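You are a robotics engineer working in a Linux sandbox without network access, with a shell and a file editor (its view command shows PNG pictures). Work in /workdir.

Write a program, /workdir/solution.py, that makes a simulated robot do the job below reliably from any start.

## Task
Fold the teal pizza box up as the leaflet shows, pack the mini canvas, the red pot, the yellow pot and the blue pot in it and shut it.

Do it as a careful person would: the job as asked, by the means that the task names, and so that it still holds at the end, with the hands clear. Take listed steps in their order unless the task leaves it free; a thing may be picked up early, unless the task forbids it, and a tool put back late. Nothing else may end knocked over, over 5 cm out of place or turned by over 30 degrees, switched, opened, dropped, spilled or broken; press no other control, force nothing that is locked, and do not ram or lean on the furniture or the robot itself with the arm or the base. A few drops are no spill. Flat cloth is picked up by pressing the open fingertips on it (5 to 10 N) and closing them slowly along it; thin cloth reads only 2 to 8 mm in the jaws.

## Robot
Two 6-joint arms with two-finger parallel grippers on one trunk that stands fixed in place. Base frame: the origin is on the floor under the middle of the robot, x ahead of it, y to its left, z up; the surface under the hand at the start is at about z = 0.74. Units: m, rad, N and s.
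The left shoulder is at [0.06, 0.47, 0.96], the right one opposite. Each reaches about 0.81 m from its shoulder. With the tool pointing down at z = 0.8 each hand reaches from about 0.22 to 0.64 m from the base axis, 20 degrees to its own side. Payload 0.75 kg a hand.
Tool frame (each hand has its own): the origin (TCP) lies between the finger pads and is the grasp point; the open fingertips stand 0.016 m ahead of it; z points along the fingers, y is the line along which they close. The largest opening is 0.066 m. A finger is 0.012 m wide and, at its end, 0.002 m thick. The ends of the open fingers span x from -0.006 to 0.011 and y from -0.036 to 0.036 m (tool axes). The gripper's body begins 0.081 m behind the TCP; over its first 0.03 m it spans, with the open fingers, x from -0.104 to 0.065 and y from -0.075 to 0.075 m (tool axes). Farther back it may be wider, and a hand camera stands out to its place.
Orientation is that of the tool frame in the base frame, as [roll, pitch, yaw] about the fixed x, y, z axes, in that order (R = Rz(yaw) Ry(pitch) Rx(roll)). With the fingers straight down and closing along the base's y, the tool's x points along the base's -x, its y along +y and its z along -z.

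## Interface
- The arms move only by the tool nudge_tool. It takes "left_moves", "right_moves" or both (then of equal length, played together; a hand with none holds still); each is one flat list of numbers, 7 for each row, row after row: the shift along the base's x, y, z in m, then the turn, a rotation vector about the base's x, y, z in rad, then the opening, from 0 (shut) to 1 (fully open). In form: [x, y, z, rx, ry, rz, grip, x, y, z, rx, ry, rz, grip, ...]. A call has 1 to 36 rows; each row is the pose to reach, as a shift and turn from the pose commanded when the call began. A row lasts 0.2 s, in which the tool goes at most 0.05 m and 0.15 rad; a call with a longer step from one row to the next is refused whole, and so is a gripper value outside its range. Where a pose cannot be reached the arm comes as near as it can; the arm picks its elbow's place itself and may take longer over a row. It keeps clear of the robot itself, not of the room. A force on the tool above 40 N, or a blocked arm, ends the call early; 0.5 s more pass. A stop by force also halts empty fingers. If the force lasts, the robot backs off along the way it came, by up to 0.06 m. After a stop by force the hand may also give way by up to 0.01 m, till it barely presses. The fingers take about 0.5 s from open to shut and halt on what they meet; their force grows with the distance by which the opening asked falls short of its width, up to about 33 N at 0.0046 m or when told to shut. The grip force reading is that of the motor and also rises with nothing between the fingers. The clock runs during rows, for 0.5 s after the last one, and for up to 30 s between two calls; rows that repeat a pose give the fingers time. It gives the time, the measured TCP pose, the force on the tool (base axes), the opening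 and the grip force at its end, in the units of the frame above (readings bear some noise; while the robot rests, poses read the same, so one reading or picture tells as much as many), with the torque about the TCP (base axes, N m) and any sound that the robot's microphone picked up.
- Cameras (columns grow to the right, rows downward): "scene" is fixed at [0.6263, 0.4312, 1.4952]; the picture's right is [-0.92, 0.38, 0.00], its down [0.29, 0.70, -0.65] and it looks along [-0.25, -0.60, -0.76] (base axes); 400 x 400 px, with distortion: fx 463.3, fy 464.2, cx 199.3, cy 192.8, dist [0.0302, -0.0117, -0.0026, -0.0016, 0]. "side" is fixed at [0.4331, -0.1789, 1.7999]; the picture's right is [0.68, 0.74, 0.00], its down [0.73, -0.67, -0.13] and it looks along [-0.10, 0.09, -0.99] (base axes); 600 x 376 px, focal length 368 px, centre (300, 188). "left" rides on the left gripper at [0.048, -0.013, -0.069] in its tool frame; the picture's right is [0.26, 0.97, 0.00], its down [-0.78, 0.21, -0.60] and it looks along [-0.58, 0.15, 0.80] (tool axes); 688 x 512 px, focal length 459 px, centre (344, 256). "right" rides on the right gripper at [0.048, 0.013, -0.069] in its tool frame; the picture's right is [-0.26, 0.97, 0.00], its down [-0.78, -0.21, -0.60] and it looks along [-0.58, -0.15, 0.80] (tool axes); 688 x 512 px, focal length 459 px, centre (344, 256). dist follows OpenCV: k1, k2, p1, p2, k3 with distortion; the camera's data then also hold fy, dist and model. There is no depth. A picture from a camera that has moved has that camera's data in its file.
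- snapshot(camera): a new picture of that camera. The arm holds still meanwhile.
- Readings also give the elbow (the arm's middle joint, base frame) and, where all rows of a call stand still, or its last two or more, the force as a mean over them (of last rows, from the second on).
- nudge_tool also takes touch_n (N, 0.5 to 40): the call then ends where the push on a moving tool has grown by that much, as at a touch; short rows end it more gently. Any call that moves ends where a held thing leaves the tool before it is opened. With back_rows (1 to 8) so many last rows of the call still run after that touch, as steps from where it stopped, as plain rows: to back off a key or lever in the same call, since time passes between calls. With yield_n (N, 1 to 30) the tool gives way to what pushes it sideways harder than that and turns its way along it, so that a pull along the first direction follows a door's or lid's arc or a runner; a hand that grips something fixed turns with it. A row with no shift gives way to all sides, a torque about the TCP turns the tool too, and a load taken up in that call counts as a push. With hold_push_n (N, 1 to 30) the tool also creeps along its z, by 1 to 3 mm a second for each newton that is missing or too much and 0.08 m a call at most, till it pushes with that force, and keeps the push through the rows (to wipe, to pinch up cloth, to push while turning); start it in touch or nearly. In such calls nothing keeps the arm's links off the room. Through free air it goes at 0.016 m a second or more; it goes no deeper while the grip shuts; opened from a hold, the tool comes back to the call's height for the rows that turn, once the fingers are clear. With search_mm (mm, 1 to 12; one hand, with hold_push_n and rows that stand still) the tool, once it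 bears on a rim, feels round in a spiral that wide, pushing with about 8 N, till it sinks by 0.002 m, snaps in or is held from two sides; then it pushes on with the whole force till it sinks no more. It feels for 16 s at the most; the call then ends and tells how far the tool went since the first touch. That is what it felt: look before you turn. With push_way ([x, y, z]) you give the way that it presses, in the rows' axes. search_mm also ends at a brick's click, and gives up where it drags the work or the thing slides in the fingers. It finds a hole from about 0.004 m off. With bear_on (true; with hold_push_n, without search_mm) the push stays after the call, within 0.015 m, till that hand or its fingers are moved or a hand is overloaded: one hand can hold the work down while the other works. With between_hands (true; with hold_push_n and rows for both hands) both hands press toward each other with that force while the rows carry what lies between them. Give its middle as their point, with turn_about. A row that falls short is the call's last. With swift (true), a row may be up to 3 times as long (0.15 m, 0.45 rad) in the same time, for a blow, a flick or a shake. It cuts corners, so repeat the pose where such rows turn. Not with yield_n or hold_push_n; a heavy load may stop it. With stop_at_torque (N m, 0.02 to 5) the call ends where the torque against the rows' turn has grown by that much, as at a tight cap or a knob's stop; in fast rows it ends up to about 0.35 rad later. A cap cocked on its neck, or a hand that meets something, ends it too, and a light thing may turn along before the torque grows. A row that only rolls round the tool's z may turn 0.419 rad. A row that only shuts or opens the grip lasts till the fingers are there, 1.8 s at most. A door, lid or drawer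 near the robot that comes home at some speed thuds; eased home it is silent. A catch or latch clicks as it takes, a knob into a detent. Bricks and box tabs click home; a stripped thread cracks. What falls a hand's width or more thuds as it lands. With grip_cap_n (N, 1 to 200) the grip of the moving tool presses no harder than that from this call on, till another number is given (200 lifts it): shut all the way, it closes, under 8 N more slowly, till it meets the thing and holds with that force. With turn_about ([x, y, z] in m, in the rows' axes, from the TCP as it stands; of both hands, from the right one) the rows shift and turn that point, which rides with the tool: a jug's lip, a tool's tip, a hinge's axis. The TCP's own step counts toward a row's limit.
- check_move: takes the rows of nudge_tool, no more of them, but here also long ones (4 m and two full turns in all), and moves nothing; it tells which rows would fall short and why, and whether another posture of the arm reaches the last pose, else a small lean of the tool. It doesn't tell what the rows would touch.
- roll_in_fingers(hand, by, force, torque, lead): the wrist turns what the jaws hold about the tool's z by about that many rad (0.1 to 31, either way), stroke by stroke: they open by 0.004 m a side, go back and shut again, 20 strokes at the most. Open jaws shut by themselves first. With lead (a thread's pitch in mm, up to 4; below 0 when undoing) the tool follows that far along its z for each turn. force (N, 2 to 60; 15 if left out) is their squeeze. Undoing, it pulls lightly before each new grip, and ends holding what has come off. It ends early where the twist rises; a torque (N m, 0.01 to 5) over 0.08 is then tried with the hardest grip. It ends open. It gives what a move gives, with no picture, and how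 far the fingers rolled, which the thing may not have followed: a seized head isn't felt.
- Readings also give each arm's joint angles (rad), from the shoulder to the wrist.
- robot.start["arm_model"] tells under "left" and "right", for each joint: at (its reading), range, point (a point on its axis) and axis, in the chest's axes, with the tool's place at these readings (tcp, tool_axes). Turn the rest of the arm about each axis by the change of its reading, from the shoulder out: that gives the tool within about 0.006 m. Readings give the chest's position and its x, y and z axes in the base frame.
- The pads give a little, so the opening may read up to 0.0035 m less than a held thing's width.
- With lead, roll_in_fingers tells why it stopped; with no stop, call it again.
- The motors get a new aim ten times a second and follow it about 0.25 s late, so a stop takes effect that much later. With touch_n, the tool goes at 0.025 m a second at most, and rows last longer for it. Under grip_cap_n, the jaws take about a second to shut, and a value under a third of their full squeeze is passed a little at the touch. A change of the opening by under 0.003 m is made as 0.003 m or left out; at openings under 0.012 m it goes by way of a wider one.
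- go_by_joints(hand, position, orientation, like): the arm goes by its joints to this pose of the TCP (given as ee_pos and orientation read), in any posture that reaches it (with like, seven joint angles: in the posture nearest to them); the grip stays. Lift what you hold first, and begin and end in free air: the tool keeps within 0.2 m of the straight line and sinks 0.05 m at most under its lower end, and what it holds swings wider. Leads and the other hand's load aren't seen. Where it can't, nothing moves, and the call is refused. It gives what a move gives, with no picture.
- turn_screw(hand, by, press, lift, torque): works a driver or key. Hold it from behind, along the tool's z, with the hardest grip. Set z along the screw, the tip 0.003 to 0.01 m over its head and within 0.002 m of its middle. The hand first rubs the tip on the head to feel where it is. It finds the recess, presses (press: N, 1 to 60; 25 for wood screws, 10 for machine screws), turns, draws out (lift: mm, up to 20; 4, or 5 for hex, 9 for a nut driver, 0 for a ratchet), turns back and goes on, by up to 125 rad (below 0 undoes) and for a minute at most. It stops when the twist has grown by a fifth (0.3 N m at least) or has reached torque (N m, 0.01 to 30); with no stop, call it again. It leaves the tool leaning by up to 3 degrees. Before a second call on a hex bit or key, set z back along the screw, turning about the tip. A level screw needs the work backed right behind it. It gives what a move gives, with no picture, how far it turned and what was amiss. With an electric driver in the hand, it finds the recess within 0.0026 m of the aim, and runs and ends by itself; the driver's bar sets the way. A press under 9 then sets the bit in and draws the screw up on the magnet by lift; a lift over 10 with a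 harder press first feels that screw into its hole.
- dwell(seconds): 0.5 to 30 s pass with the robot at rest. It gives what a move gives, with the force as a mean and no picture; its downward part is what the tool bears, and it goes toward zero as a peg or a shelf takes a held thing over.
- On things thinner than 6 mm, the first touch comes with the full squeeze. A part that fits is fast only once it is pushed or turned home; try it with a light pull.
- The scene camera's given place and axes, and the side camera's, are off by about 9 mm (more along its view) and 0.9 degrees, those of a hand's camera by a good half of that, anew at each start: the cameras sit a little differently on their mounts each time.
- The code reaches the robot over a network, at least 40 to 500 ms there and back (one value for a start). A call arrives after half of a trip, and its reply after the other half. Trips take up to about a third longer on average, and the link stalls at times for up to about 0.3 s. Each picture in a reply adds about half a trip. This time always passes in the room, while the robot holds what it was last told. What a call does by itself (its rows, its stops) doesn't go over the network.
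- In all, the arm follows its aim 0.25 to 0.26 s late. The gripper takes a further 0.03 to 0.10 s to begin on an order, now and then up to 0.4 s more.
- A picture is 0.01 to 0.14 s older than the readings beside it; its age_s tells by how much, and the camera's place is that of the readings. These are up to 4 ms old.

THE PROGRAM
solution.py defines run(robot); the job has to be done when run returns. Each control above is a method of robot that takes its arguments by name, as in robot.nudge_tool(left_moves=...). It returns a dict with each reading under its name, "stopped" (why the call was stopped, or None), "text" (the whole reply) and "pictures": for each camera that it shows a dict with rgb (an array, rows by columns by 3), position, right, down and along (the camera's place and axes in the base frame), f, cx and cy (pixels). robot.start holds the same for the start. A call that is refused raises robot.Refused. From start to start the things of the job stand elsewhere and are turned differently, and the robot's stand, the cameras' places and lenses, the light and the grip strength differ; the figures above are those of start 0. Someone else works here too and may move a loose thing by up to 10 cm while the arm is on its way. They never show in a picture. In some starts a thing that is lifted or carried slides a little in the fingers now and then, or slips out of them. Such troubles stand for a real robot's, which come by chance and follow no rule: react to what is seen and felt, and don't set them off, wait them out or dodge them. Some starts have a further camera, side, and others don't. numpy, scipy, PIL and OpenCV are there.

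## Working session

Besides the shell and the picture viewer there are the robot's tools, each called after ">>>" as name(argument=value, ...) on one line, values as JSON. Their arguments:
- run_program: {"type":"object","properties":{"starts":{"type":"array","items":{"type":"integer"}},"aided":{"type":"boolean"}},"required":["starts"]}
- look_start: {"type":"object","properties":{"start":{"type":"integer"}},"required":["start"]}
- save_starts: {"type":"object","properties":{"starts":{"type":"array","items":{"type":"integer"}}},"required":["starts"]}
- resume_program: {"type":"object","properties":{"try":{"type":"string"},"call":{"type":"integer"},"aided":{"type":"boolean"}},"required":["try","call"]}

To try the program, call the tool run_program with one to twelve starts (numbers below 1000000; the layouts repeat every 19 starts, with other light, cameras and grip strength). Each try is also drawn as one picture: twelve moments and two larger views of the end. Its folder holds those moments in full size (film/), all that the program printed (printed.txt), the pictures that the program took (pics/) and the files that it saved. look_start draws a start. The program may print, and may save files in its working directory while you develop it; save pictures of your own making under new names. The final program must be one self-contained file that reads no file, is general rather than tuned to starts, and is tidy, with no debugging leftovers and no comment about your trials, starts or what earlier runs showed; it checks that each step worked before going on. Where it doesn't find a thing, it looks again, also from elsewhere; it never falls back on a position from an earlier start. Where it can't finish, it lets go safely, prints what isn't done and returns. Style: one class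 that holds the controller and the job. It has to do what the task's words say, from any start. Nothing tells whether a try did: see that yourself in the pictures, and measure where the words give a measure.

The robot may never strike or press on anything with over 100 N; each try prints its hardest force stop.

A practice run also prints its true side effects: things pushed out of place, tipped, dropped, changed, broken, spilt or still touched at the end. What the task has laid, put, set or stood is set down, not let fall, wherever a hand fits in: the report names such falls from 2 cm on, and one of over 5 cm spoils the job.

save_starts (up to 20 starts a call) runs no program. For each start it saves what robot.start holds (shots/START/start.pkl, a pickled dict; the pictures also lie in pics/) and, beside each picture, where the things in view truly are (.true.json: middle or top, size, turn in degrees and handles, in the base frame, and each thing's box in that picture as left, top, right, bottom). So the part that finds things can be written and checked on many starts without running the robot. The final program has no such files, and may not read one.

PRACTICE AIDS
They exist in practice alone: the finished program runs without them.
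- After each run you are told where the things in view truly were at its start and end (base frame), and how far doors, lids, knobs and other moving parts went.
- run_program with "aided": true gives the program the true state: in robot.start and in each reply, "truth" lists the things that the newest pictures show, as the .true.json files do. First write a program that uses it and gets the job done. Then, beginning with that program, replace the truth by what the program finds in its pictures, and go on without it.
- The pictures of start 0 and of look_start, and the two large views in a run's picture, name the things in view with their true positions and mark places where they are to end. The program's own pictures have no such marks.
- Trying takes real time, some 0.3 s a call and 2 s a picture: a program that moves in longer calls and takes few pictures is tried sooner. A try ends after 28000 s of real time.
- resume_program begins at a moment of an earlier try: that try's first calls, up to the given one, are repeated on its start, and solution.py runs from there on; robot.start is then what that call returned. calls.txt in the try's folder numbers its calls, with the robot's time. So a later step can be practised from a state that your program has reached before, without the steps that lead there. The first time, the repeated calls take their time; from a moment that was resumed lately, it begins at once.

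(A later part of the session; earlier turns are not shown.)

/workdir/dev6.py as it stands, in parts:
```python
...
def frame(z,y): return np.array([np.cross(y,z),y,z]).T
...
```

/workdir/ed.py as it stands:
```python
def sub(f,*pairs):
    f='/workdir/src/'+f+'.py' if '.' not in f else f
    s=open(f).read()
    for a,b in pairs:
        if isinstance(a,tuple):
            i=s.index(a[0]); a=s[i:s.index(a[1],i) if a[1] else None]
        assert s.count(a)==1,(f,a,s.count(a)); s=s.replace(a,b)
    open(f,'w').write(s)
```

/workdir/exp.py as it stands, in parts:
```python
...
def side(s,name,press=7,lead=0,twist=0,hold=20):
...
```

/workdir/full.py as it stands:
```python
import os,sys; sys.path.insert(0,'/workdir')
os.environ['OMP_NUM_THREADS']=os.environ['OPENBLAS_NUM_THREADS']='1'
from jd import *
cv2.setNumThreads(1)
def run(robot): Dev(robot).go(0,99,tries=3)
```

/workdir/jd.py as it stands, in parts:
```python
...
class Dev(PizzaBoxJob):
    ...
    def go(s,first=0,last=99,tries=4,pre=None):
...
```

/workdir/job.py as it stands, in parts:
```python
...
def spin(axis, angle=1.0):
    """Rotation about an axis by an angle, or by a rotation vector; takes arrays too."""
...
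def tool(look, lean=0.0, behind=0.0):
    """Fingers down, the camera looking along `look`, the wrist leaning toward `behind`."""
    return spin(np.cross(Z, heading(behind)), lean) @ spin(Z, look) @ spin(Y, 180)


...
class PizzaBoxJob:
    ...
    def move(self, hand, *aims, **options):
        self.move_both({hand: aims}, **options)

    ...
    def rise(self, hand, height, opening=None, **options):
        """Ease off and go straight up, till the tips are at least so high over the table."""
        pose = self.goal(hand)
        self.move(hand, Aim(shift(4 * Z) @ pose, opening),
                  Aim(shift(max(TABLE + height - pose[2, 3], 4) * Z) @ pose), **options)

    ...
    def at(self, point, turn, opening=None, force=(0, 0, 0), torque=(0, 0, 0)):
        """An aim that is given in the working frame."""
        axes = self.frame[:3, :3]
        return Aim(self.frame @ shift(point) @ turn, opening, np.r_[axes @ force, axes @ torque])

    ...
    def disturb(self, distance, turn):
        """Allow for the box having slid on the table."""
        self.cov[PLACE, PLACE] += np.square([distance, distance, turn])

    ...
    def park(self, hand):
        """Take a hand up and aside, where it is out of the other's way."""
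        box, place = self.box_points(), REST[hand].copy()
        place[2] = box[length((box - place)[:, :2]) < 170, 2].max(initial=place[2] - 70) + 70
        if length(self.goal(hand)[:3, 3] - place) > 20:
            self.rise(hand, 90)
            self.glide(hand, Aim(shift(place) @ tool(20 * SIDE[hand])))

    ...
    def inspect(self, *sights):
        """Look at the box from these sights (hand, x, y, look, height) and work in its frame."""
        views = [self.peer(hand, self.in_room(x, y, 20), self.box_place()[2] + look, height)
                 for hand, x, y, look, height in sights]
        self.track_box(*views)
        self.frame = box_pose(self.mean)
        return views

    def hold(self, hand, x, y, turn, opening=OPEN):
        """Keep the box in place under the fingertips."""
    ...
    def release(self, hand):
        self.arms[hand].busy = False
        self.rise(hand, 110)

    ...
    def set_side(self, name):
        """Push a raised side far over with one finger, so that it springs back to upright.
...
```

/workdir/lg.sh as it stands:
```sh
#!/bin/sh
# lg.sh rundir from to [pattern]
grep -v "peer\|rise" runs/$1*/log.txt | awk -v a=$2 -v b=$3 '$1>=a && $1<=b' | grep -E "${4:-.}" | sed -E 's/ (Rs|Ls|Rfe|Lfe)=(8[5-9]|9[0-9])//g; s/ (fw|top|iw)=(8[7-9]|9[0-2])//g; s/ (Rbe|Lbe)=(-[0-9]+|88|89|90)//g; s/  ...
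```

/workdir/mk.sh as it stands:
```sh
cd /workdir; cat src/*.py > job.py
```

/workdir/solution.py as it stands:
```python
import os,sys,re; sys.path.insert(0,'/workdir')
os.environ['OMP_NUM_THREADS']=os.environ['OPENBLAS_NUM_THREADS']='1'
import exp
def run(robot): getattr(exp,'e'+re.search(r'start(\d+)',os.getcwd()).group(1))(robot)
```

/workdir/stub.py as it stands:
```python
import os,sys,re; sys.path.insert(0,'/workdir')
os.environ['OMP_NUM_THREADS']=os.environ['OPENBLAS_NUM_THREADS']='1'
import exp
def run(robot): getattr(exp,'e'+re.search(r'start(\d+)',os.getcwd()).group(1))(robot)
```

>>> resume_program(try="080_start133", call=264, aided=true)

```text
start 133: the program ran to its end; ended at 493 s after 12 calls; force stops 0; side effects: none; picture: runs/083_start133/film.png
truly, at the start (base frame, m): teal pizza box middle [0.285, -0.173, 0.741], turned 147.0 degrees; mini canvas middle [0.594, -0.101, 0.749], turned 26.0 degrees; teal pizza box inside top [0.284, -0.174, 0.743], turned 147.0 degrees; red pot middle [0.593, 0.11, 0.75], turned -42.0 degrees; yellow pot middle [0.407, 0.128, 0.75], turned 27.0 degrees; blue pot middle [0.509, 0.05, 0.75], turned -168.0 degrees; teal pizza box right front ear middle [0.256, -0.013, 0.741], turned to -0.0 degrees (shut 90.0, open 0.0); teal pizza box left side middle [0.378, -0.235, 0.741], turned to 0.0 degrees (shut 90.0, open 0.0); teal pizza box front wall middle [0.349, -0.075, 0.741], turned to -0.0 degrees (shut 90.0, open 0.0); teal pizza box inner wall middle [0.381, -0.027, 0.741], turned to 0.0 degrees (shut 90.0, open 0.0); teal pizza box back wall middle [0.22, -0.271, 0.741], turned to -0.0 degrees (shut 90.0, open 0.0); teal pizza box right side middle [0.191, -0.111, 0.741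], turned to 0.0 degrees (shut 90.0, open 0.0); teal pizza box wall top middle [0.365, -0.051, 0.741], turned to -0.0 degrees (shut 90.0, open 0.0); teal pizza box left front ear middle [0.443, -0.136, 0.741], turned to -0.0 degrees (shut 90.0, open 0.0); teal pizza box left back ear middle [0.314, -0.332, 0.741], turned to 0.0 degrees (shut 90.0, open 0.0); teal pizza box lid middle [0.159, -0.365, 0.741], turned to 0.0 degrees (shut 90.0, open 0.0)
truly, at the end (base frame, m): teal pizza box middle [0.406, -0.073, 0.742], turned 163.0 degrees; mini canvas middle [0.616, -0.121, 0.749], turned -59.0 degrees; teal pizza box inside top [0.405, -0.074, 0.743], turned 163.0 degrees; red pot middle [0.593, 0.11, 0.75], turned -42.0 degrees; yellow pot middle [0.522, 0.167, 0.75], turned 39.0 degrees; blue pot middle [0.581, 0.178, 0.75], turned -154.0 degrees; teal pizza box lid middle [0.338, -0.292, 0.741], turned to -0.0 degrees (shut 90.0, open 0.0); teal pizza box right back ear middle [0.278, -0.155, 0.765], turned to 0.2 degrees (shut 90.0, open 0.0); teal pizza box right lid wing middle [0.24, -0.265, 0.742], turned to 0.1 degrees (shut 90.0, open 0.0); teal pizza box back wall middle [0.371, -0.185, 0.741], turned to 0.0 degrees (shut 90.0, open 0.0); teal pizza box left back ear middle [0.459, -0.211, 0.767], turned to -7.6 degrees (shut 90.0, open 0.0); teal pizza box lid flap middle [0.306, -0.394, 0.742], turned to 0.0 degrees (shut 90.0, open 0.0); teal pizza box left lid wing middle [0.435, -0.325, 0.742], turned to 0.1 degrees (shut 90.0, open 0.0); teal pizza box right front ear middle [0.347, 0.068, 0.765], turned to -0.0 degrees (shut 90.0, open 0.0); teal pizza box right side middle [0.313, -0.044, 0.765], turned to 64.5 degrees (shut 90.0, open 0.0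); teal pizza box left side middle [0.49, -0.099, 0.767], turned to 85.9 degrees (shut 90.0, open 0.0)
truly, parts that move: teal pizza box right front ear turns from 90 (shut) to 0 (open) degrees: -0 at the start, -0 to -0 on the way, -0 at the end; teal pizza box left side turns from 90 (shut) to 0 (open) degrees: 0 at the start, 0 to 86 on the way, 85.9 at the end; teal pizza box front wall turns from 90 (shut) to 0 (open) degrees: -0 at the start, -0.1 to -0 on the way, 0 at the end; teal pizza box inner wall turns from 90 (shut) to 0 (open) degrees: 0 at the start, 0 to 0.5 on the way, 0.2 at the end; teal pizza box back wall turns from 90 (shut) to 0 (open) degrees: -0 at the start, -0.1 to -0 on the way, 0 at the end; teal pizza box right side turns from 90 (shut) to 0 (open) degrees: 0 at the start, 0 to 64.5 on the way, 64.5 at the end; teal pizza box wall top turns from 90 (shut) to 0 (open) degrees: -0 at the start, -0.5 to -0 on the way, -0.2 at the end; teal pizza box left front ear turns from 90 (shut) to 0 (open) degrees: -0 at the start, -7.3 to -0 on the way, -7.3 at the end
[] | 406,-73,163 Rs=64 Ls=86 Lbe=-8
```

>>> resume_program(try="082_start138", call=611, aided=true)

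```text
start 138: the program ran to its end; ended at 1135 s after 13 calls; force stops 0; side effects: none; picture: runs/084_start138/film.png
truly, at the start (base frame, m): teal pizza box middle [0.48, -0.018, 0.741], turned -160.0 degrees; mini canvas middle [0.558, 0.223, 0.749], turned -177.0 degrees; teal pizza box inside top [0.481, -0.019, 0.743], turned -160.0 degrees; red pot middle [0.631, 0.282, 0.75], turned 92.0 degrees; yellow pot middle [0.459, 0.271, 0.75], turned -7.0 degrees; blue pot middle [0.39, 0.257, 0.75], turned 52.0 degrees; teal pizza box right side middle [0.375, -0.057, 0.741], turned to 0.0 degrees (shut 90.0, open 0.0); teal pizza box right front ear middle [0.334, 0.053, 0.741], turned to -0.0 degrees (shut 90.0, open 0.0); teal pizza box right back ear middle [0.416, -0.166, 0.741], turned to 0.0 degrees (shut 90.0, open 0.0); teal pizza box front wall middle [0.439, 0.092, 0.741], turned to -0.0 degrees (shut 90.0, open 0.0); teal pizza box inner wall middle [0.419, 0.146, 0.741], turned to 0.0 degrees (shut 90.0, open 0.0); teal pizza box wall top middle [0.429, 0.119, 0.741], turned to -0.0 degrees (shut 90.0, open 0.0); teal pizza box back wall middle [0.521, -0.128, 0.741], turned to -0.0 degrees (shut 90.0, open 0.0); teal pizza box left side middle [0.586, 0.022, 0.741], turned to 0.0 degrees (shut 90.0, open 0.0); teal pizza box right lid wing middle [0.466, -0.271, 0.741], turned to 0.0 degrees (shut 90.0, open 0.0); teal pizza box left front ear middle [0.544, 0.132, 0.741], turned to -0.0 degrees (shut 90.0, open 0.0)
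truly, at the end (base frame, m): teal pizza box middle [0.388, -0.011, 0.741], turned 166.0 degrees; mini canvas middle [0.353, -0.033, 0.752], turned 165.0 degrees; teal pizza box inside top [0.387, -0.012, 0.743], turned 166.0 degrees; red pot middle [0.414, -0.049, 0.753], turned 20.0 degrees; yellow pot middle [0.429, 0.017, 0.753], turned -85.0 degrees; blue pot middle [0.363, 0.039, 0.753], turned -20.0 degrees; teal pizza box right front ear middle [0.354, 0.089, 0.767], turned to 89.6 degrees (shut 90.0, open 0.0); teal pizza box back wall middle [0.365, -0.1, 0.767], turned to 87.9 degrees (shut 90.0, open 0.0); teal pizza box wall top middle [0.41, 0.075, 0.793], turned to 89.1 degrees (shut 90.0, open 0.0); teal pizza box left back ear middle [0.422, -0.111, 0.767], turned to 89.5 degrees (shut 90.0, open 0.0); teal pizza box front wall middle [0.411, 0.078, 0.767], turned to 89.4 degrees (shut 90.0, open 0.0); teal pizza box inner wall middle [0.409, 0.071, 0.767], turned to 90.1 degrees (shut 90.0, open 0.0); teal pizza box lid flap middle [0.408, 0.067, 0.765], turned to 85.5 degrees (shut 90.0, open 0.0); teal pizza box lid middle [0.386, -0.017, 0.789], turned to 94.3 degrees (shut 90.0, open 0.0); teal pizza box right side middle [0.304, 0.011, 0.767], turned to 89.6 degrees (shut 90.0, open 0.0); teal pizza box left lid wing middle [0.467, -0.036, 0.769], turned to 88.0 degrees (shut 90.0, open 0.0)
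truly, parts that move: teal pizza box right side turns from 90 (shut) to 0 (open) degrees: 0 at the start, 0 to 89.6 on the way, 89.6 at the end; teal pizza box right front ear turns from 90 (shut) to 0 (open) degrees: -0 at the start, -0 to 90.6 on the way, 89.6 at the end; teal pizza box right back ear turns from 90 (shut) to 0 (open) degrees: 0 at the start, 0 to 89.5 on the way, 89.5 at the end; teal pizza box front wall turns from 90 (shut) to 0 (open) degrees: -0 at the start, -0 to 90.5 on the way, 89.4 at the end; teal pizza box inner wall turns from 90 (shut) to 0 (open) degrees: 0 at the start, 0 to 93.4 on the way, 90.1 at the end; teal pizza box wall top turns from 90 (shut) to 0 (open) degrees: -0 at the start, -0 to 89.1 on the way, 89.1 at the end; teal pizza box back wall turns from 90 (shut) to 0 (open) degrees: -0 at the start, -0 to 90.5 on the way, 87.9 at the end; teal pizza box left side turns from 90 (shut) to 0 (open) degrees: 0 at the start, 0 to 89.6 on the way, 89.6 at the end
[] | 388,-11,166 Rs=90 Rfe=90 Rbe=90 Lbe=90 fw=89 top=89 iw=90 bw=88 lid=94 flap=86
```

```bash
cd /workdir; W=170 ./lg.sh 083_start133 0 999 ly; W=170 ./lg.sh 084_start138 0 999 | grep -v "glide\|settle\| v "
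```

```text
265 ly 0 [-3.4 1.5 -3.6] T [0.15 -0.91 0.19]
266 ly -1 [-3.6 2. -3.6] T [0.18 -0.68 0.2 ]
267 ly -2 [-3.8 2.1 -3.6] T [0.23 -0.13 0.43]
268 ly -3 [-4.2 2.7 -4.9] T [0.27 0.62 0.11]
269 ly 1 [-4.1 1.5 -3.8] T [-0.05 -0.65 0.17]
270 ly 0 [-3.8 1.6 -3.8] T [0.06 -0.67 0.1 ]
271 ly -1 [-3.8 2. -4. ] T [0.06 -0.64 0.12]
272 ly -2 [-4.1 2. -4. ] T [0.23 0.11 0.24]
612 tuck_flap:1966 l[3 -115 97] e[3 3 -1] o0.0/0 | 389,-8,165 bw=90 lid=65 Rw=87 Lw=88 flap=69
613 tuck_flap:1968 l[2 -92 98] e[2 4 2] o0.0/0 r[0 14 89] e[0 -1 -1] o0.0/26 | 389,-8,165 bw=90 lid=65 Rw=87 Lw=88 flap=80
614 tuck_flap:1968 l[2 -71 83] e[2 1 1] o0.0/0 r[1 14 81] e[1 2 -3] o0.0/26 | 389,-8,165 bw=86 lid=76 Rw=88 Lw=88 flap=115
615 tuck_flap:1968 l[3 -73 58] e[3 2 -1] o0.0/0 r[1 12 69] e[1 3 -5] o0.0/26 | 388,-11,166 bw=87 lid=83 Rw=88 Lw=88 flap=112
616 tuck_flap:1968 l[2 -77 55] e[2 0 -4] o0.0/0 r[1 7 66] e[1 0 3] o0.0/26 | 388,-11,165 bw=90 lid=82 Rw=88 Lw=88 flap=118
617 tuck_flap:1969 l[0 -140 90] e[0 0 0] o0.0/1 | 388,-10,166 bw=89 lid=88 Rw=88 Lw=88 flap=91
618 f:25 r[2 8 51] e[2 2 -3] o0.0/26 | 388,-11,166 bw=88 lid=94 Rw=88 Lw=88
619 pause:f | 388,-11,166 bw=88 lid=94 Rw=88 Lw=88
620 f:25 r[1 7 113] e[1 0 -2] o0.0/26 | 388,-11,166 bw=88 lid=94 Rw=88 Lw=88 flap=86
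620 STEP 16 shutting the box t=1128 wall=37 cpu=0 | 388,-11,166 bw=88 lid=94 Rw=88 Lw=88 flap=86 e(2,-0,-0.4,t-0) bw-53 lid-90 Lw+4 flap-16
```

```bash
cd /workdir; cat > e1.py <<'E'
from ed import sub
sub('f_fold',('''        """Keep the box in place under the fingertips."""''','''        """Keep the box in place under the fingertips, rolling the hand till both of them bear."""'''),
('''                  self.at((x, y, height), turn, force=-20 * Z), step=6)
        self.arms[hand].busy = True
''','''                  self.at((x, y, height), turn, force=-20 * Z), step=6)
        self.arms[hand].busy = True
        axis = np.cross(Z, turn[:3, 1])
        for _ in range(4):
            tipping = self.reading[f'{hand}_torque'] @ self.frame[:3, :3] @ axis
            if not opening or abs(tipping) < 0.25:
                break
            turn = spin(axis, 1.1 * tipping) @ turn
            self.move(hand, self.at((x, y, height), turn, force=-20 * Z))
'''),('np.interp(angle, (127, 152), (0, 7))','np.interp(angle, (127, 152), (0, 15))'))
E
python e1.py; sh mk.sh; cat >> exp.py <<'E'
def e133(robot):
    s=Dev(robot,(80,133,264))
    def f():
        s.release('left'); s.park('right'); s.disturb(4,2); s.inspect(('right', 0, 0, -90, 170), ('left', 0, -60, 120, 170)); s.park('right')
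        s.hold('left', 0, -172, tool(90, 25, 270)); side(s,'right side',15); s.rise('right',100)
        s.set_side('left side')
    s.go(5,5,1,pre=f)
E
```

```text
(no output)
```

>>> resume_program(try="080_start133", call=264, aided=true)

```text
start 133: the program ran to its end; ended at 569 s after 45 calls; force stops 0; side effects: none; picture: runs/085_start133/film.png
truly, at the start (base frame, m): teal pizza box middle [0.285, -0.173, 0.741], turned 147.0 degrees; mini canvas middle [0.594, -0.101, 0.749], turned 26.0 degrees; teal pizza box inside top [0.284, -0.174, 0.743], turned 147.0 degrees; red pot middle [0.593, 0.11, 0.75], turned -42.0 degrees; yellow pot middle [0.407, 0.128, 0.75], turned 27.0 degrees; blue pot middle [0.509, 0.05, 0.75], turned -168.0 degrees; teal pizza box right front ear middle [0.256, -0.013, 0.741], turned to -0.0 degrees (shut 90.0, open 0.0); teal pizza box left side middle [0.378, -0.235, 0.741], turned to 0.0 degrees (shut 90.0, open 0.0); teal pizza box front wall middle [0.349, -0.075, 0.741], turned to -0.0 degrees (shut 90.0, open 0.0); teal pizza box inner wall middle [0.381, -0.027, 0.741], turned to 0.0 degrees (shut 90.0, open 0.0); teal pizza box back wall middle [0.22, -0.271, 0.741], turned to -0.0 degrees (shut 90.0, open 0.0); teal pizza box right side middle [0.191, -0.111, 0.741], turned to 0.0 degrees (shut 90.0, open 0.0); teal pizza box wall top middle [0.365, -0.051, 0.741], turned to -0.0 degrees (shut 90.0, open 0.0); teal pizza box left front ear middle [0.443, -0.136, 0.741], turned to -0.0 degrees (shut 90.0, open 0.0); teal pizza box left back ear middle [0.314, -0.332, 0.741], turned to 0.0 degrees (shut 90.0, open 0.0); teal pizza box lid middle [0.159, -0.365, 0.741], turned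 to 0.0 degrees (shut 90.0, open 0.0)
truly, at the end (base frame, m): teal pizza box middle [0.408, -0.069, 0.742], turned 163.0 degrees; mini canvas middle [0.616, -0.121, 0.749], turned -59.0 degrees; teal pizza box inside top [0.407, -0.071, 0.743], turned 163.0 degrees; red pot middle [0.593, 0.11, 0.75], turned -42.0 degrees; yellow pot middle [0.522, 0.167, 0.75], turned 39.0 degrees; blue pot middle [0.581, 0.178, 0.75], turned -154.0 degrees; teal pizza box lid middle [0.342, -0.289, 0.741], turned to -0.0 degrees (shut 90.0, open 0.0); teal pizza box right back ear middle [0.278, -0.145, 0.769], turned to -39.7 degrees (shut 90.0, open 0.0); teal pizza box right lid wing middle [0.243, -0.262, 0.742], turned to 0.1 degrees (shut 90.0, open 0.0); teal pizza box back wall middle [0.374, -0.181, 0.741], turned to 0.0 degrees (shut 90.0, open 0.0); teal pizza box lid flap middle [0.311, -0.391, 0.742], turned to 0.0 degrees (shut 90.0, open 0.0); teal pizza box left back ear middle [0.472, -0.205, 0.768], turned to -34.9 degrees (shut 90.0, open 0.0); teal pizza box left lid wing middle [0.438, -0.321, 0.742], turned to 0.1 degrees (shut 90.0, open 0.0); teal pizza box right front ear middle [0.341, 0.067, 0.769], turned to -39.5 degrees (shut 90.0, open 0.0); teal pizza box right side middle [0.327, -0.045, 0.767], turned to 95.1 degrees (shut 90.0, open 0.0); teal pizza box inner wall middle [0.458, 0.098, 0.742], turned to 0.1 degrees (shut 90.0, open 0.0)
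truly, parts that move: teal pizza box right front ear turns from 90 (shut) to 0 (open) degrees: -0 at the start, -75 to -0 on the way, -39.5 at the end; teal pizza box left side turns from 90 (shut) to 0 (open) degrees: 0 at the start, 0 to 160.6 on the way, 93.8 at the end; teal pizza box front wall turns from 90 (shut) to 0 (open) degrees: -0 at the start, -0.2 to -0 on the way, 0 at the end; teal pizza box inner wall turns from 90 (shut) to 0 (open) degrees: 0 at the start, 0 to 0.7 on the way, 0.1 at the end; teal pizza box back wall turns from 90 (shut) to 0 (open) degrees: -0 at the start, -1.2 to 0.1 on the way, 0 at the end; teal pizza box right side turns from 90 (shut) to 0 (open) degrees: 0 at the start, 0 to 161.6 on the way, 95.1 at the end; teal pizza box wall top turns from 90 (shut) to 0 (open) degrees: -0 at the start, -0.5 to 0.2 on the way, -0.1 at the end; teal pizza box left front ear turns from 90 (shut) to 0 (open) degrees: -0 at the start, -70.9 to -0 on the way, -34.7 at the end
[] | 408,-69,163 Rs=95 Rfe=-40 Rbe=-40 Lbe=-35
```

```bash
cd /workdir; W=150 ./lg.sh 085_start133 0 999 | grep -v " ly\| v \|glide" | sed 's/ o6[0-9.]*\/[0-9]*//g'
```

```text
279 hold:1411 l[1 -174 12] e[1 -2 0] | 406,-73,163 Rs=64 Lfe=-7
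281 hold:1413 l[0 -170 5] e[0 2 -1] | 406,-73,163 Rs=64 Lfe=-7
282 hold:1422 l[1 -172 4] e[1 0 -1] | 405,-72,163 Rs=64 Lfe=-7
283 hold:1422 l[0 -172 4] e[0 0 -1] | 405,-72,163 Rs=64 Lfe=-7
284 hold:1422 l[2 -173 3] e[2 -1 -2] | 405,-71,163 Rs=64 Lfe=-7
286 side:12 l[1 -172 4] e[1 0 -1] r[93 25 29] e[3 0 1] | 405,-71,163 Rs=64 Lfe=-7
288 side:17 l[1 -172 4] e[1 0 -1] r[79 26 34] e[2 1 -1] | 405,-71,163 Rs=65 Lfe=-7
289 side:17 l[2 -172 3] e[2 0 -2] r[65 26 40] e[-1 1 0] | 405,-71,163 Rs=82 Lfe=-7
290 side:17 l[2 -173 3] e[2 -1 -2] r[54 25 44] e[-2 0 1] | 405,-71,163 Lfe=-7
291 side:17 l[2 -173 3] e[2 -1 -2] r[42 27 43] e[-4 2 -1] | 406,-71,163 Rs=112 Lfe=-7
292 side:17 l[1 -173 4] e[1 -1 -2] r[33 27 39] e[-5 2 0] | 407,-71,163 Rs=124 Lfe=-7
293 side:17 l[1 -173 4] e[1 -1 -2] r[27 27 35] e[-4 2 1] | 407,-71,163 Rs=133 Lfe=-7
294 side:17 l[1 -173 4] e[1 -1 -2] r[23 27 31] e[-3 2 3] | 407,-71,163 Rs=140 Rfe=-4 Lfe=-7
295 side:17 l[1 -173 4] e[1 -1 -2] r[21 26 28] e[-1 1 8] | 407,-71,163 Rs=145 Rfe=-15 Lfe=-7
296 pause:side | 407,-71,163 Rs=162 Rfe=-75 Lfe=-7
297 side:19 l[1 -173 4] e[1 -1 -2] r[77 26 34] e[0 1 -2] | 407,-71,163 Rfe=-40 Lfe=-7
300 set_side:1560 l[1 -173 4] e[1 -1 -2] r[-92 28 29] e[-2 3 2] | 407,-71,163 Rfe=-40 Lfe=-7
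302 set_side:1562 l[1 -173 4] e[1 -1 -2] r[-21 23 25] e[1 -2 5] | 407,-71,163 Ls=146 Rfe=-40 Lfe=-19
303 pause:set_side | 407,-71,163 Ls=161 Rfe=-40 Lfe=-71
304 set_side:1565 l[1 -173 4] e[1 -1 -2] r[-79 28 38] e[-1 3 2] | 407,-71,163 Rfe=-40 Lfe=-35
305 STEP 5 raising the sides t=558 wall=93 cpu=1 | 407,-71,163 Rfe=-40 Lfe=-35 e(-2,-1,0.6,t0) Rs-31 Ls-7 Rfe+40 Lfe+24 Rbe+40 Lbe+24
```

```bash
cd /workdir; cat > e1.py <<'E'
from ed import sub
sub('f_fold',('np.interp(angle, (127, 152), (0, 15))','np.interp(angle, (127, 152), (0, 9))'),("""-11 for end in ('front ear', 'back ear')}, 3)""","""-14 for end in ('front ear', 'back ear')}, 6)"""))
E
python e1.py; sh mk.sh; grep -H "SETBACK\|!!" runs/080*/log.txt | grep -v "heard\|held thing" | sed -E 's/runs.080_start//; s/.log.txt//; s/\(the readings.*measured one//' | awk -F: '{c[$1]++; if (c[$1]<=3) print}' | cut -c1-200; grep -H "STEP [457] \|STEP 1[16] " runs/080*/log.txt | sed -E 's/runs.080_start//; s/.log.txt:[0-9]+ STEP//; s/ [a-z ]+ t=/:/; s/ wall.*//' | awk '{a[$1]=a[$1]" "$2} END{for(k in a) print k,a[k]}' | sort; W=175 ./lg.sh 080_start133 360 400 "curl|latch|SETB|click" | sed 's/ r\[.*o6[0-9.]*\/[0-9]*//'
```

```text
133:392 SETBACK the tabs have not clicked ['fold_front_wall:1752', 'latch_front_wall:1733'] | 372,-38,179 Rs=85 Ls=86 Rfe=89 Lfe=88 Lbe=-7 fw=44 top=35 iw=69
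133:443 SETBACK the front wall is not in the jaws ['fold_front_wall:1752', 'latch_front_wall:1716'] | 371,-38,179 Rs=86 Ls=86 Rfe=86 Lfe=88 Lbe=-7 fw=67 top=6 iw=107
133:492 SETBACK the tabs have not clicked ['fold_front_wall:1752', 'latch_front_wall:1733'] | 364,-21,181 Rs=85 Ls=86 Rfe=82 Lfe=88 Lbe=-7 fw=41 top=30 iw=70
135:178 !! stopped in row 1 (right hand): the force on the tool passed its limit at 41 N  []
135:178 SETBACK stopped in row 1 (right hand): the force on the tool passed its limit at 41 N  ['fold_sides:1565', 'lift_side:1468', 'move:662', 'move_both:658', 'send:620'] | 390,-74,171 Ls=70
135:704 SETBACK the lid is not shut ['shut:1969'] | 395,14,167 Rs=89 Ls=89 Rfe=90 Lfe=90 fw=89 top=89 iw=90 lid=44 Rw=87 flap=74
136:454 SETBACK the tabs have not clicked ['fold_front_wall:1752', 'latch_front_wall:1733'] | 373,-93,179 t6 Ls=86 Rfe=88 Lfe=88 Lbe=-6 fw=14 top=16 iw=54 lid=2
136:492 SETBACK the tabs have not clicked ['fold_front_wall:1752', 'latch_front_wall:1733'] | 374,-93,178 Ls=86 Rfe=88 Lfe=88 Lbe=-6 fw=13 top=17 iw=54
136:527 SETBACK the tabs have not clicked ['fold_front_wall:1752', 'latch_front_wall:1733'] | 375,-94,177 Ls=86 Rfe=88 Lfe=88 Lbe=-6 fw=13 top=20 iw=44
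137:461 SETBACK the box is not to be seen ['fold_flap:1889', 'watch_lid:1818', 'track_box:1085'] | 394,-7,166 Rs=90 Ls=89 Rfe=90 Lfe=90 Rbe=88 Lbe=86 fw=90 top=83 iw=98 Rw=87
137:494 SETBACK the box is not to be seen ['fold_flap:1889', 'watch_lid:1818', 'track_box:1085'] | 393,-7,165 Rs=90 Ls=89 Rfe=90 Lfe=90 Rbe=88 Lbe=86 fw=90 top=83 iw=97 Rw=87
137:527 SETBACK the box is not to be seen ['fold_flap:1889', 'watch_lid:1818', 'track_box:1085'] | 392,-6,165 Rs=90 Ls=89 Rfe=90 Lfe=90 Rbe=88 Lbe=86 fw=90 top=83 iw=97 Rw=87
138:628 SETBACK the lid is not shut ['shut:1969'] | 392,3,166 Rs=89 Rfe=90 Lfe=90 fw=89 top=88 iw=91 lid=60 Rw=87 Lw=88 flap=48
138:646 SETBACK the front wall is not in the jaws ['shut:1957', 'tuck:1936', 'grab_front:1763', 'clamp:1414'] | 379,-40,166 Rs=89 Ls=89 Rfe=90 Lfe=90 fw=89 top=86 iw=93 lid=79 Lw=88 flap=64
138:664 SETBACK the front wall is not in the jaws ['shut:1957', 'tuck:1936', 'grab_front:1763', 'clamp:1414'] | 371,-83,167 Rs=89 Ls=89 Rfe=90 Lfe=90 fw=90 top=85 iw=94 lid=79 Rw=88 flap=64
139:680 SETBACK the lid is not shut ['shut:1969'] | 393,9,166 Rs=89 Ls=89 Lfe=90 fw=89 top=89 iw=90 lid=43 Rw=87 Lw=88 flap=76
139:720 !! stopped in row 5 (right hand): the force on the tool passed its limit at 40 N  []
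139:720 SETBACK stopped in row 5 (right hand): the force on the tool passed its limit at 40 N  ['shut:1962', 'move:662', 'move_both:658', 'send:620'] | 423,70,167 Rfe=90 Rbe=94 Lbe=93 fw=90 top=92 iw=
140:746 SETBACK the lid is not shut ['shut:1969'] | 394,2,166 Rs=89 Rfe=90 Lfe=90 fw=90 top=83 iw=96 lid=66 Rw=87 Lw=87 flap=46
140:777 SETBACK the front wall is not in the jaws ['shut:1957', 'tuck:1936', 'grab_front:1763', 'clamp:1414'] | 383,-36,166 Rs=89 Ls=89 Rfe=90 Lfe=90 fw=90 top=81 iw=98 lid=78 Lw=88 flap=61
140:795 SETBACK the front wall is not in the jaws ['shut:1957', 'tuck:1936', 'grab_front:1763', 'clamp:1414'] | 377,-65,163 Rs=89 Ls=89 Rfe=90 Lfe=90 fw=90 top=81 iw=98 lid=76 Lw=88 flap=61
141:666 SETBACK the lid is not shut ['shut:1969'] | 390,7,166 Rs=89 Ls=89 Rfe=90 Lfe=90 fw=89 top=88 iw=91 lid=43 Rw=87 flap=75
145:233 !! stopped in row 1 (right hand): the force on the tool passed its limit at 40 N  []
145:233 SETBACK stopped in row 1 (right hand): the force on the tool passed its limit at 40 N  ['fold_sides:1565', 'lift_side:1468', 'move:662', 'move_both:658', 'send:620'] | 402,-67,165 Ls=81
145:468 SETBACK the tabs have not clicked ['fold_front_wall:1752', 'latch_front_wall:1733'] | 366,-36,180 Ls=86 Rfe=89 Lfe=88 Lbe=-6 fw=43 top=35 iw=69
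146:701 SETBACK the lid is not shut ['shut:1969'] | 397,3,167 Rs=89 Rfe=90 Lfe=90 fw=89 top=88 iw=91 lid=62 Rw=87 Lw=87 flap=45
146:719 SETBACK the front wall is not in the jaws ['shut:1957', 'tuck:1936', 'grab_front:1763', 'clamp:1414'] | 392,-39,167 Rs=89 Ls=89 Rfe=90 Lfe=90 fw=89 top=87 iw=92 lid=78 Rw=88 flap=60
146:737 SETBACK the front wall is not in the jaws ['shut:1957', 'tuck:1936', 'grab_front:1763', 'clamp:1414'] | 386,-86,167 Rs=89 Ls=89 Rfe=90 Lfe=90 fw=89 top=86 iw=93 lid=79 Rw=88 flap=60
147:102 !! None ["left hand out of reach, approached as far as the arm can: row 8 (row 8: the arm would meet the robot's body; short by 0.005 m and 0.0 rad)"]
147:102 SETBACK left hand out of reach, approached as far as the arm can: row 8 (row 8: the arm would meet the robot's body; short by 0.005 m and 0.0 rad) ['fold_sides:1559', 'slide_blank:1379', 'drag
147:118 !! None ["left hand out of reach, approached as far as the arm can: row 8 (row 8: the arm would meet the robot's body; short by 0.006 m and 0.0 rad)"]
133  4:223 5:513
134  4:131 5:434 7:717 11:1073 16:1356
135  4:198 5:538 7:808 11:1107
136  4:217 5:597
137  4:115 5:395 7:658
138  4:111 5:389 7:643 11:911
139  4:185 5:469 7:726 11:1010
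140  4:265 5:665 7:931 11:1227
141  4:190 5:452 7:711 11:992 16:1362
145  4:256 5:623
146  4:229 5:538 7:805 11:1098
147  4:127
371 curl:1688 l[0 -208 44] e[0 0 2] o40.0/0 | 372,-39,178 fw=48
372 curl:1695 l[0 -165 54] e[0 1 1] o50.3/0 | 372,-39,178 fw=54
373 curl:1695 l[0 -130 59] e[0 1 1] o65.7/0 | 372,-39,178 fw=79 top=2
374 curl:1695 l[1 -96 58] e[1 -2 -3] o65.2/0 | 372,-39,178 Rs=84 Lfe=100 top=20 iw=12
375 curl:1695 l[0 -77 56] e[0 -4 -4] o54.0/0 | 372,-39,178 Rs=84 Rfe=102 Lfe=106 top=50 iw=11
376 curl:1695 l[-1 -70 48] e[-1 -3 -1] o54.0/0 | 372,-39,178 Rs=84 Rfe=102 Lfe=105 top=63 iw=23
377 curl:1695 l[-2 -71 43] e[-2 0 3] o44.1/0 | 372,-39,178 top=58 iw=47
378 curl:1695 l[-2 -74 34] e[-2 1 4] o34.3/3 | 372,-39,178 top=63 iw=68
379 curl:1695 l[-3 -80 29] e[-3 0 6] o27.6/1 | 372,-39,178 top=61
380 curl:1695 l[-3 -83 25] e[-3 1 6] o22.3/1 | 372,-39,178 top=61 iw=97
381 latch:1708 l[1 -87 9] e[1 -5 -8] o9.1/7 | 372,-39,178 top=64 iw=116
382 latch:1709 l[2 -88 9] e[2 1 -8] o8.8/6 | 372,-39,178 top=64 iw=116
383 latch:1717 l[2 -88 14] e[2 0 -8] o9.0/7 | 372,-38,179 top=63 iw=116 bw=2
384 latch:1718 l[2 -88 9] e[2 0 -2] o8.5/12 | 372,-38,179 top=63 iw=117
385 latch:1723 l[2 -86 12] e[2 2 0] o30.2/0 | 372,-38,179 top=54 iw=108
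386 latch:1724 l[-1 -87 74] e[-1 1 -1] o30.0/0 | 372,-38,179 fw=52 top=35 iw=69
388 latch:1726 | 372,-38,179 fw=52 top=35 iw=69
389 latch:1727 l[-1 -84 63] e[-1 2 1] o0.0/14 | 372,-38,178 fw=45 top=37 iw=78
391 latch:1729 l[1 -84 56] e[1 1 2] o0.0/14 | 372,-38,179 fw=44 top=39 iw=85
392 latch:1730 l[0 -85 98] e[0 0 -2] o0.0/14 | 372,-38,179 fw=44 top=35 iw=69
392 SETBACK the tabs have not clicked ['fold:1752', 'latch_front_wall:1733'] | 372,-38,179 fw=44 top=35 iw=69
```

```bash
cd /workdir; cat mock.py | head -30; timeout 500 python mock.py 2>&1 | tail -25 | cut -c1-220; cp full.py solution.py
```

```text
from plan import *
class Mock(Off):
    "perfect robot; records reach margins and clearance"
    def __init__(s): super().__init__(); s.rec=[]; s.tag=''; s.ev=[]
    def call(s,control,**k): s.sounds='click'; return {}
    def joints(s,h): return s.arms[h].joints if hasattr(s.arms[h],'joints') else super().joints(h)
    def anchor(s,h): s.arms[h].adrift=False
    def send(s,rows,**k): pass
    def settle(s,*h): s.sounds='click'
    def command(s,h,q,o,w):
        r=super().command(h,q,o,w); s.rec.append((s.tag,h,q,s.goal(h),s.goal(OTHER[h]),o)); return r
    def clamp(s,h,aim,*a): s.move(h,aim._replace(opening=0))
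    def width(s,h): return s.w
    def squeeze(s,h): return 9
    def view(s,*a): pass
    def spot(s,*a): return 0,None
    def track_box(s,*a): pass
    def locate(s,n,h=None): s.last_eye=h or min(SIDE,key=lambda h:length(SHOULDER[h]-s.places[n][:3,3]))
    def slide_blank(s): s.suppose_box(np.array(FOR_SIDES)+s.off)
    def lift_side(s,n):
        s.w=7; s.reading=dict(s.reading); s.reading['right_torque']=np.zeros(3); super().lift_side(n); s.w=9
    def transfer(s,n,p):
        s.w=THINGS[n].grip; super().transfer(n,p); s.w=9; q=carry(np.linalg.inv(box_pose(s.mean)),s.places[n][:3,3])[:2] if 'pack' in s.tag else s.places[n][:2,3]
        s.ev.append(f"{'P' if 'pack' in s.tag else 'A'}{n[0]}:{p.hand[0]}{np.degrees(np.arccos(-p.way[0][2,2]-1e-9*0 if abs(p.way[0][2,2])<1 else 1)):.0f}"+('' if 'pack' in s.tag and length(q-BERTHS[n])<2 else f'({q[0]:.0f},{q[1]:.0f})'))
    def slide_thing(s,n,g):
        r=super().slide_thing(n,g); s.ev.append(f'D{n[0]}({s.places[n][0,3]:.0f},{s.places[n][1,3]:.0f})' if r else 'D-'); return r
BODY=np.array([(x,y,z) for x in(-108,61) for y in(-75,75) for z in(-96,-126)]+[(0,0,0),(0,0,-214)])
def go(off=(0,0,0),st=17,verbose=True,jit=0,seed=0):
    s=Mock(); s.off=np.array(off); s.w=9; b,I,L=layout(st); s.suppose_box(b)
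    s.places={n:shift((p[0],p[1],TABLE+THINGS[n].height))@spin(Z,p[2]) for n,p in I.items()}; out=[]; R=np.random.default_rng(seed)
raising the sides           l rows   74 margins [2.16 0.44 0.83 2.48 0.72 1.51] leaf 316 beam 128 xmax 566 zbody 67
raising the sides           r rows  246 margins [1.97 0.2  0.62 1.76 0.47 2.06] leaf 74 beam -3 xmax 600 zbody 18
turning the front ears in   l rows  202 margins [1.98 0.16 0.49 3.05 0.71 0.19] leaf 265 beam 34 xmax 556 zbody 129
turning the front ears in   r rows  126 margins [1.98 0.56 1.11 2.02 0.45 0.27] leaf 139 beam 19 xmax 459 zbody 59
locking the front wall      l rows  195 margins [2.09 0.39 0.69 1.11 0.44 1.81] leaf 286 beam 52 xmax 530 zbody 44
locking the front wall      r rows  162 margins [1.98 0.52 1.04 2.15 0.44 0.41] leaf 136 beam 19 xmax 463 zbody 59
turning the back ears in    l rows   67 margins [2.11 0.36 0.84 3.05 0.87 2.13] leaf 274 beam 113 xmax 507 zbody 118
turning the back ears in    r rows  204 margins [2.04 0.39 0.9  2.37 0.61 0.19] leaf 128 beam 22 xmax 571 zbody 109
raising the lid             l rows   59 margins [2.11 0.37 0.94 2.24 0.76 2.13] leaf 274 beam 105 xmax 555 zbody 59
raising the lid             r rows  107 margins [2.12 0.43 0.35 1.72 0.28 1.88] leaf 90 beam 89 xmax 505 zbody 184
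folding the wings           l rows    9 margins [2.22 0.38 0.95 2.75 0.84 2.49] leaf 276 beam 140 xmax 546 zbody 96
folding the wings           r rows  134 margins [1.4  0.67 0.64 1.87 0.4  1.96] leaf -22 beam 72 xmax 634 zbody 167
folding the flap            l rows    9 margins [2.21 0.37 0.94 2.78 0.85 2.47] leaf 274 beam 139 xmax 545 zbody 98
folding the flap            r rows   66 margins [2.15 0.41 0.45 1.36 0.07 1.79] leaf 41 beam 24 xmax 467 zbody 104
packing the mini canvas     l rows  109 margins [2.06 0.19 0.53 3.05 0.74 2.05] leaf 258 beam 81 xmax 680 zbody 101
packing the mini canvas     r rows   17 margins [2.17 0.91 1.2  2.86 0.49 2.04] leaf 194 beam 115 xmax 459 zbody 273
packing the red pot         l rows   72 margins [2.2  0.06 0.34 2.82 0.28 2.  ] leaf 219 beam 111 xmax 561 zbody 82
packing the yellow pot      l rows   59 margins [2.22 0.15 0.44 3.05 0.68 2.04] leaf 236 beam 90 xmax 541 zbody 101
packing the blue pot        l rows   57 margins [2.16 0.38 0.79 3.05 0.53 2.05] leaf 297 beam 6 xmax 513 zbody 101
shutting the box            l rows  154 margins [2.2  0.37 0.78 1.77 0.81 2.05] leaf 274 beam 122 xmax 567 zbody 47
shutting the box            r rows  116 margins [2.07 0.56 0.45 1.32 0.47 1.54] leaf 11 beam 1 xmax 500 zbody 32
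['Pm:l0', 'Pr:l15', 'Py:l0', 'Pb:l0']
```

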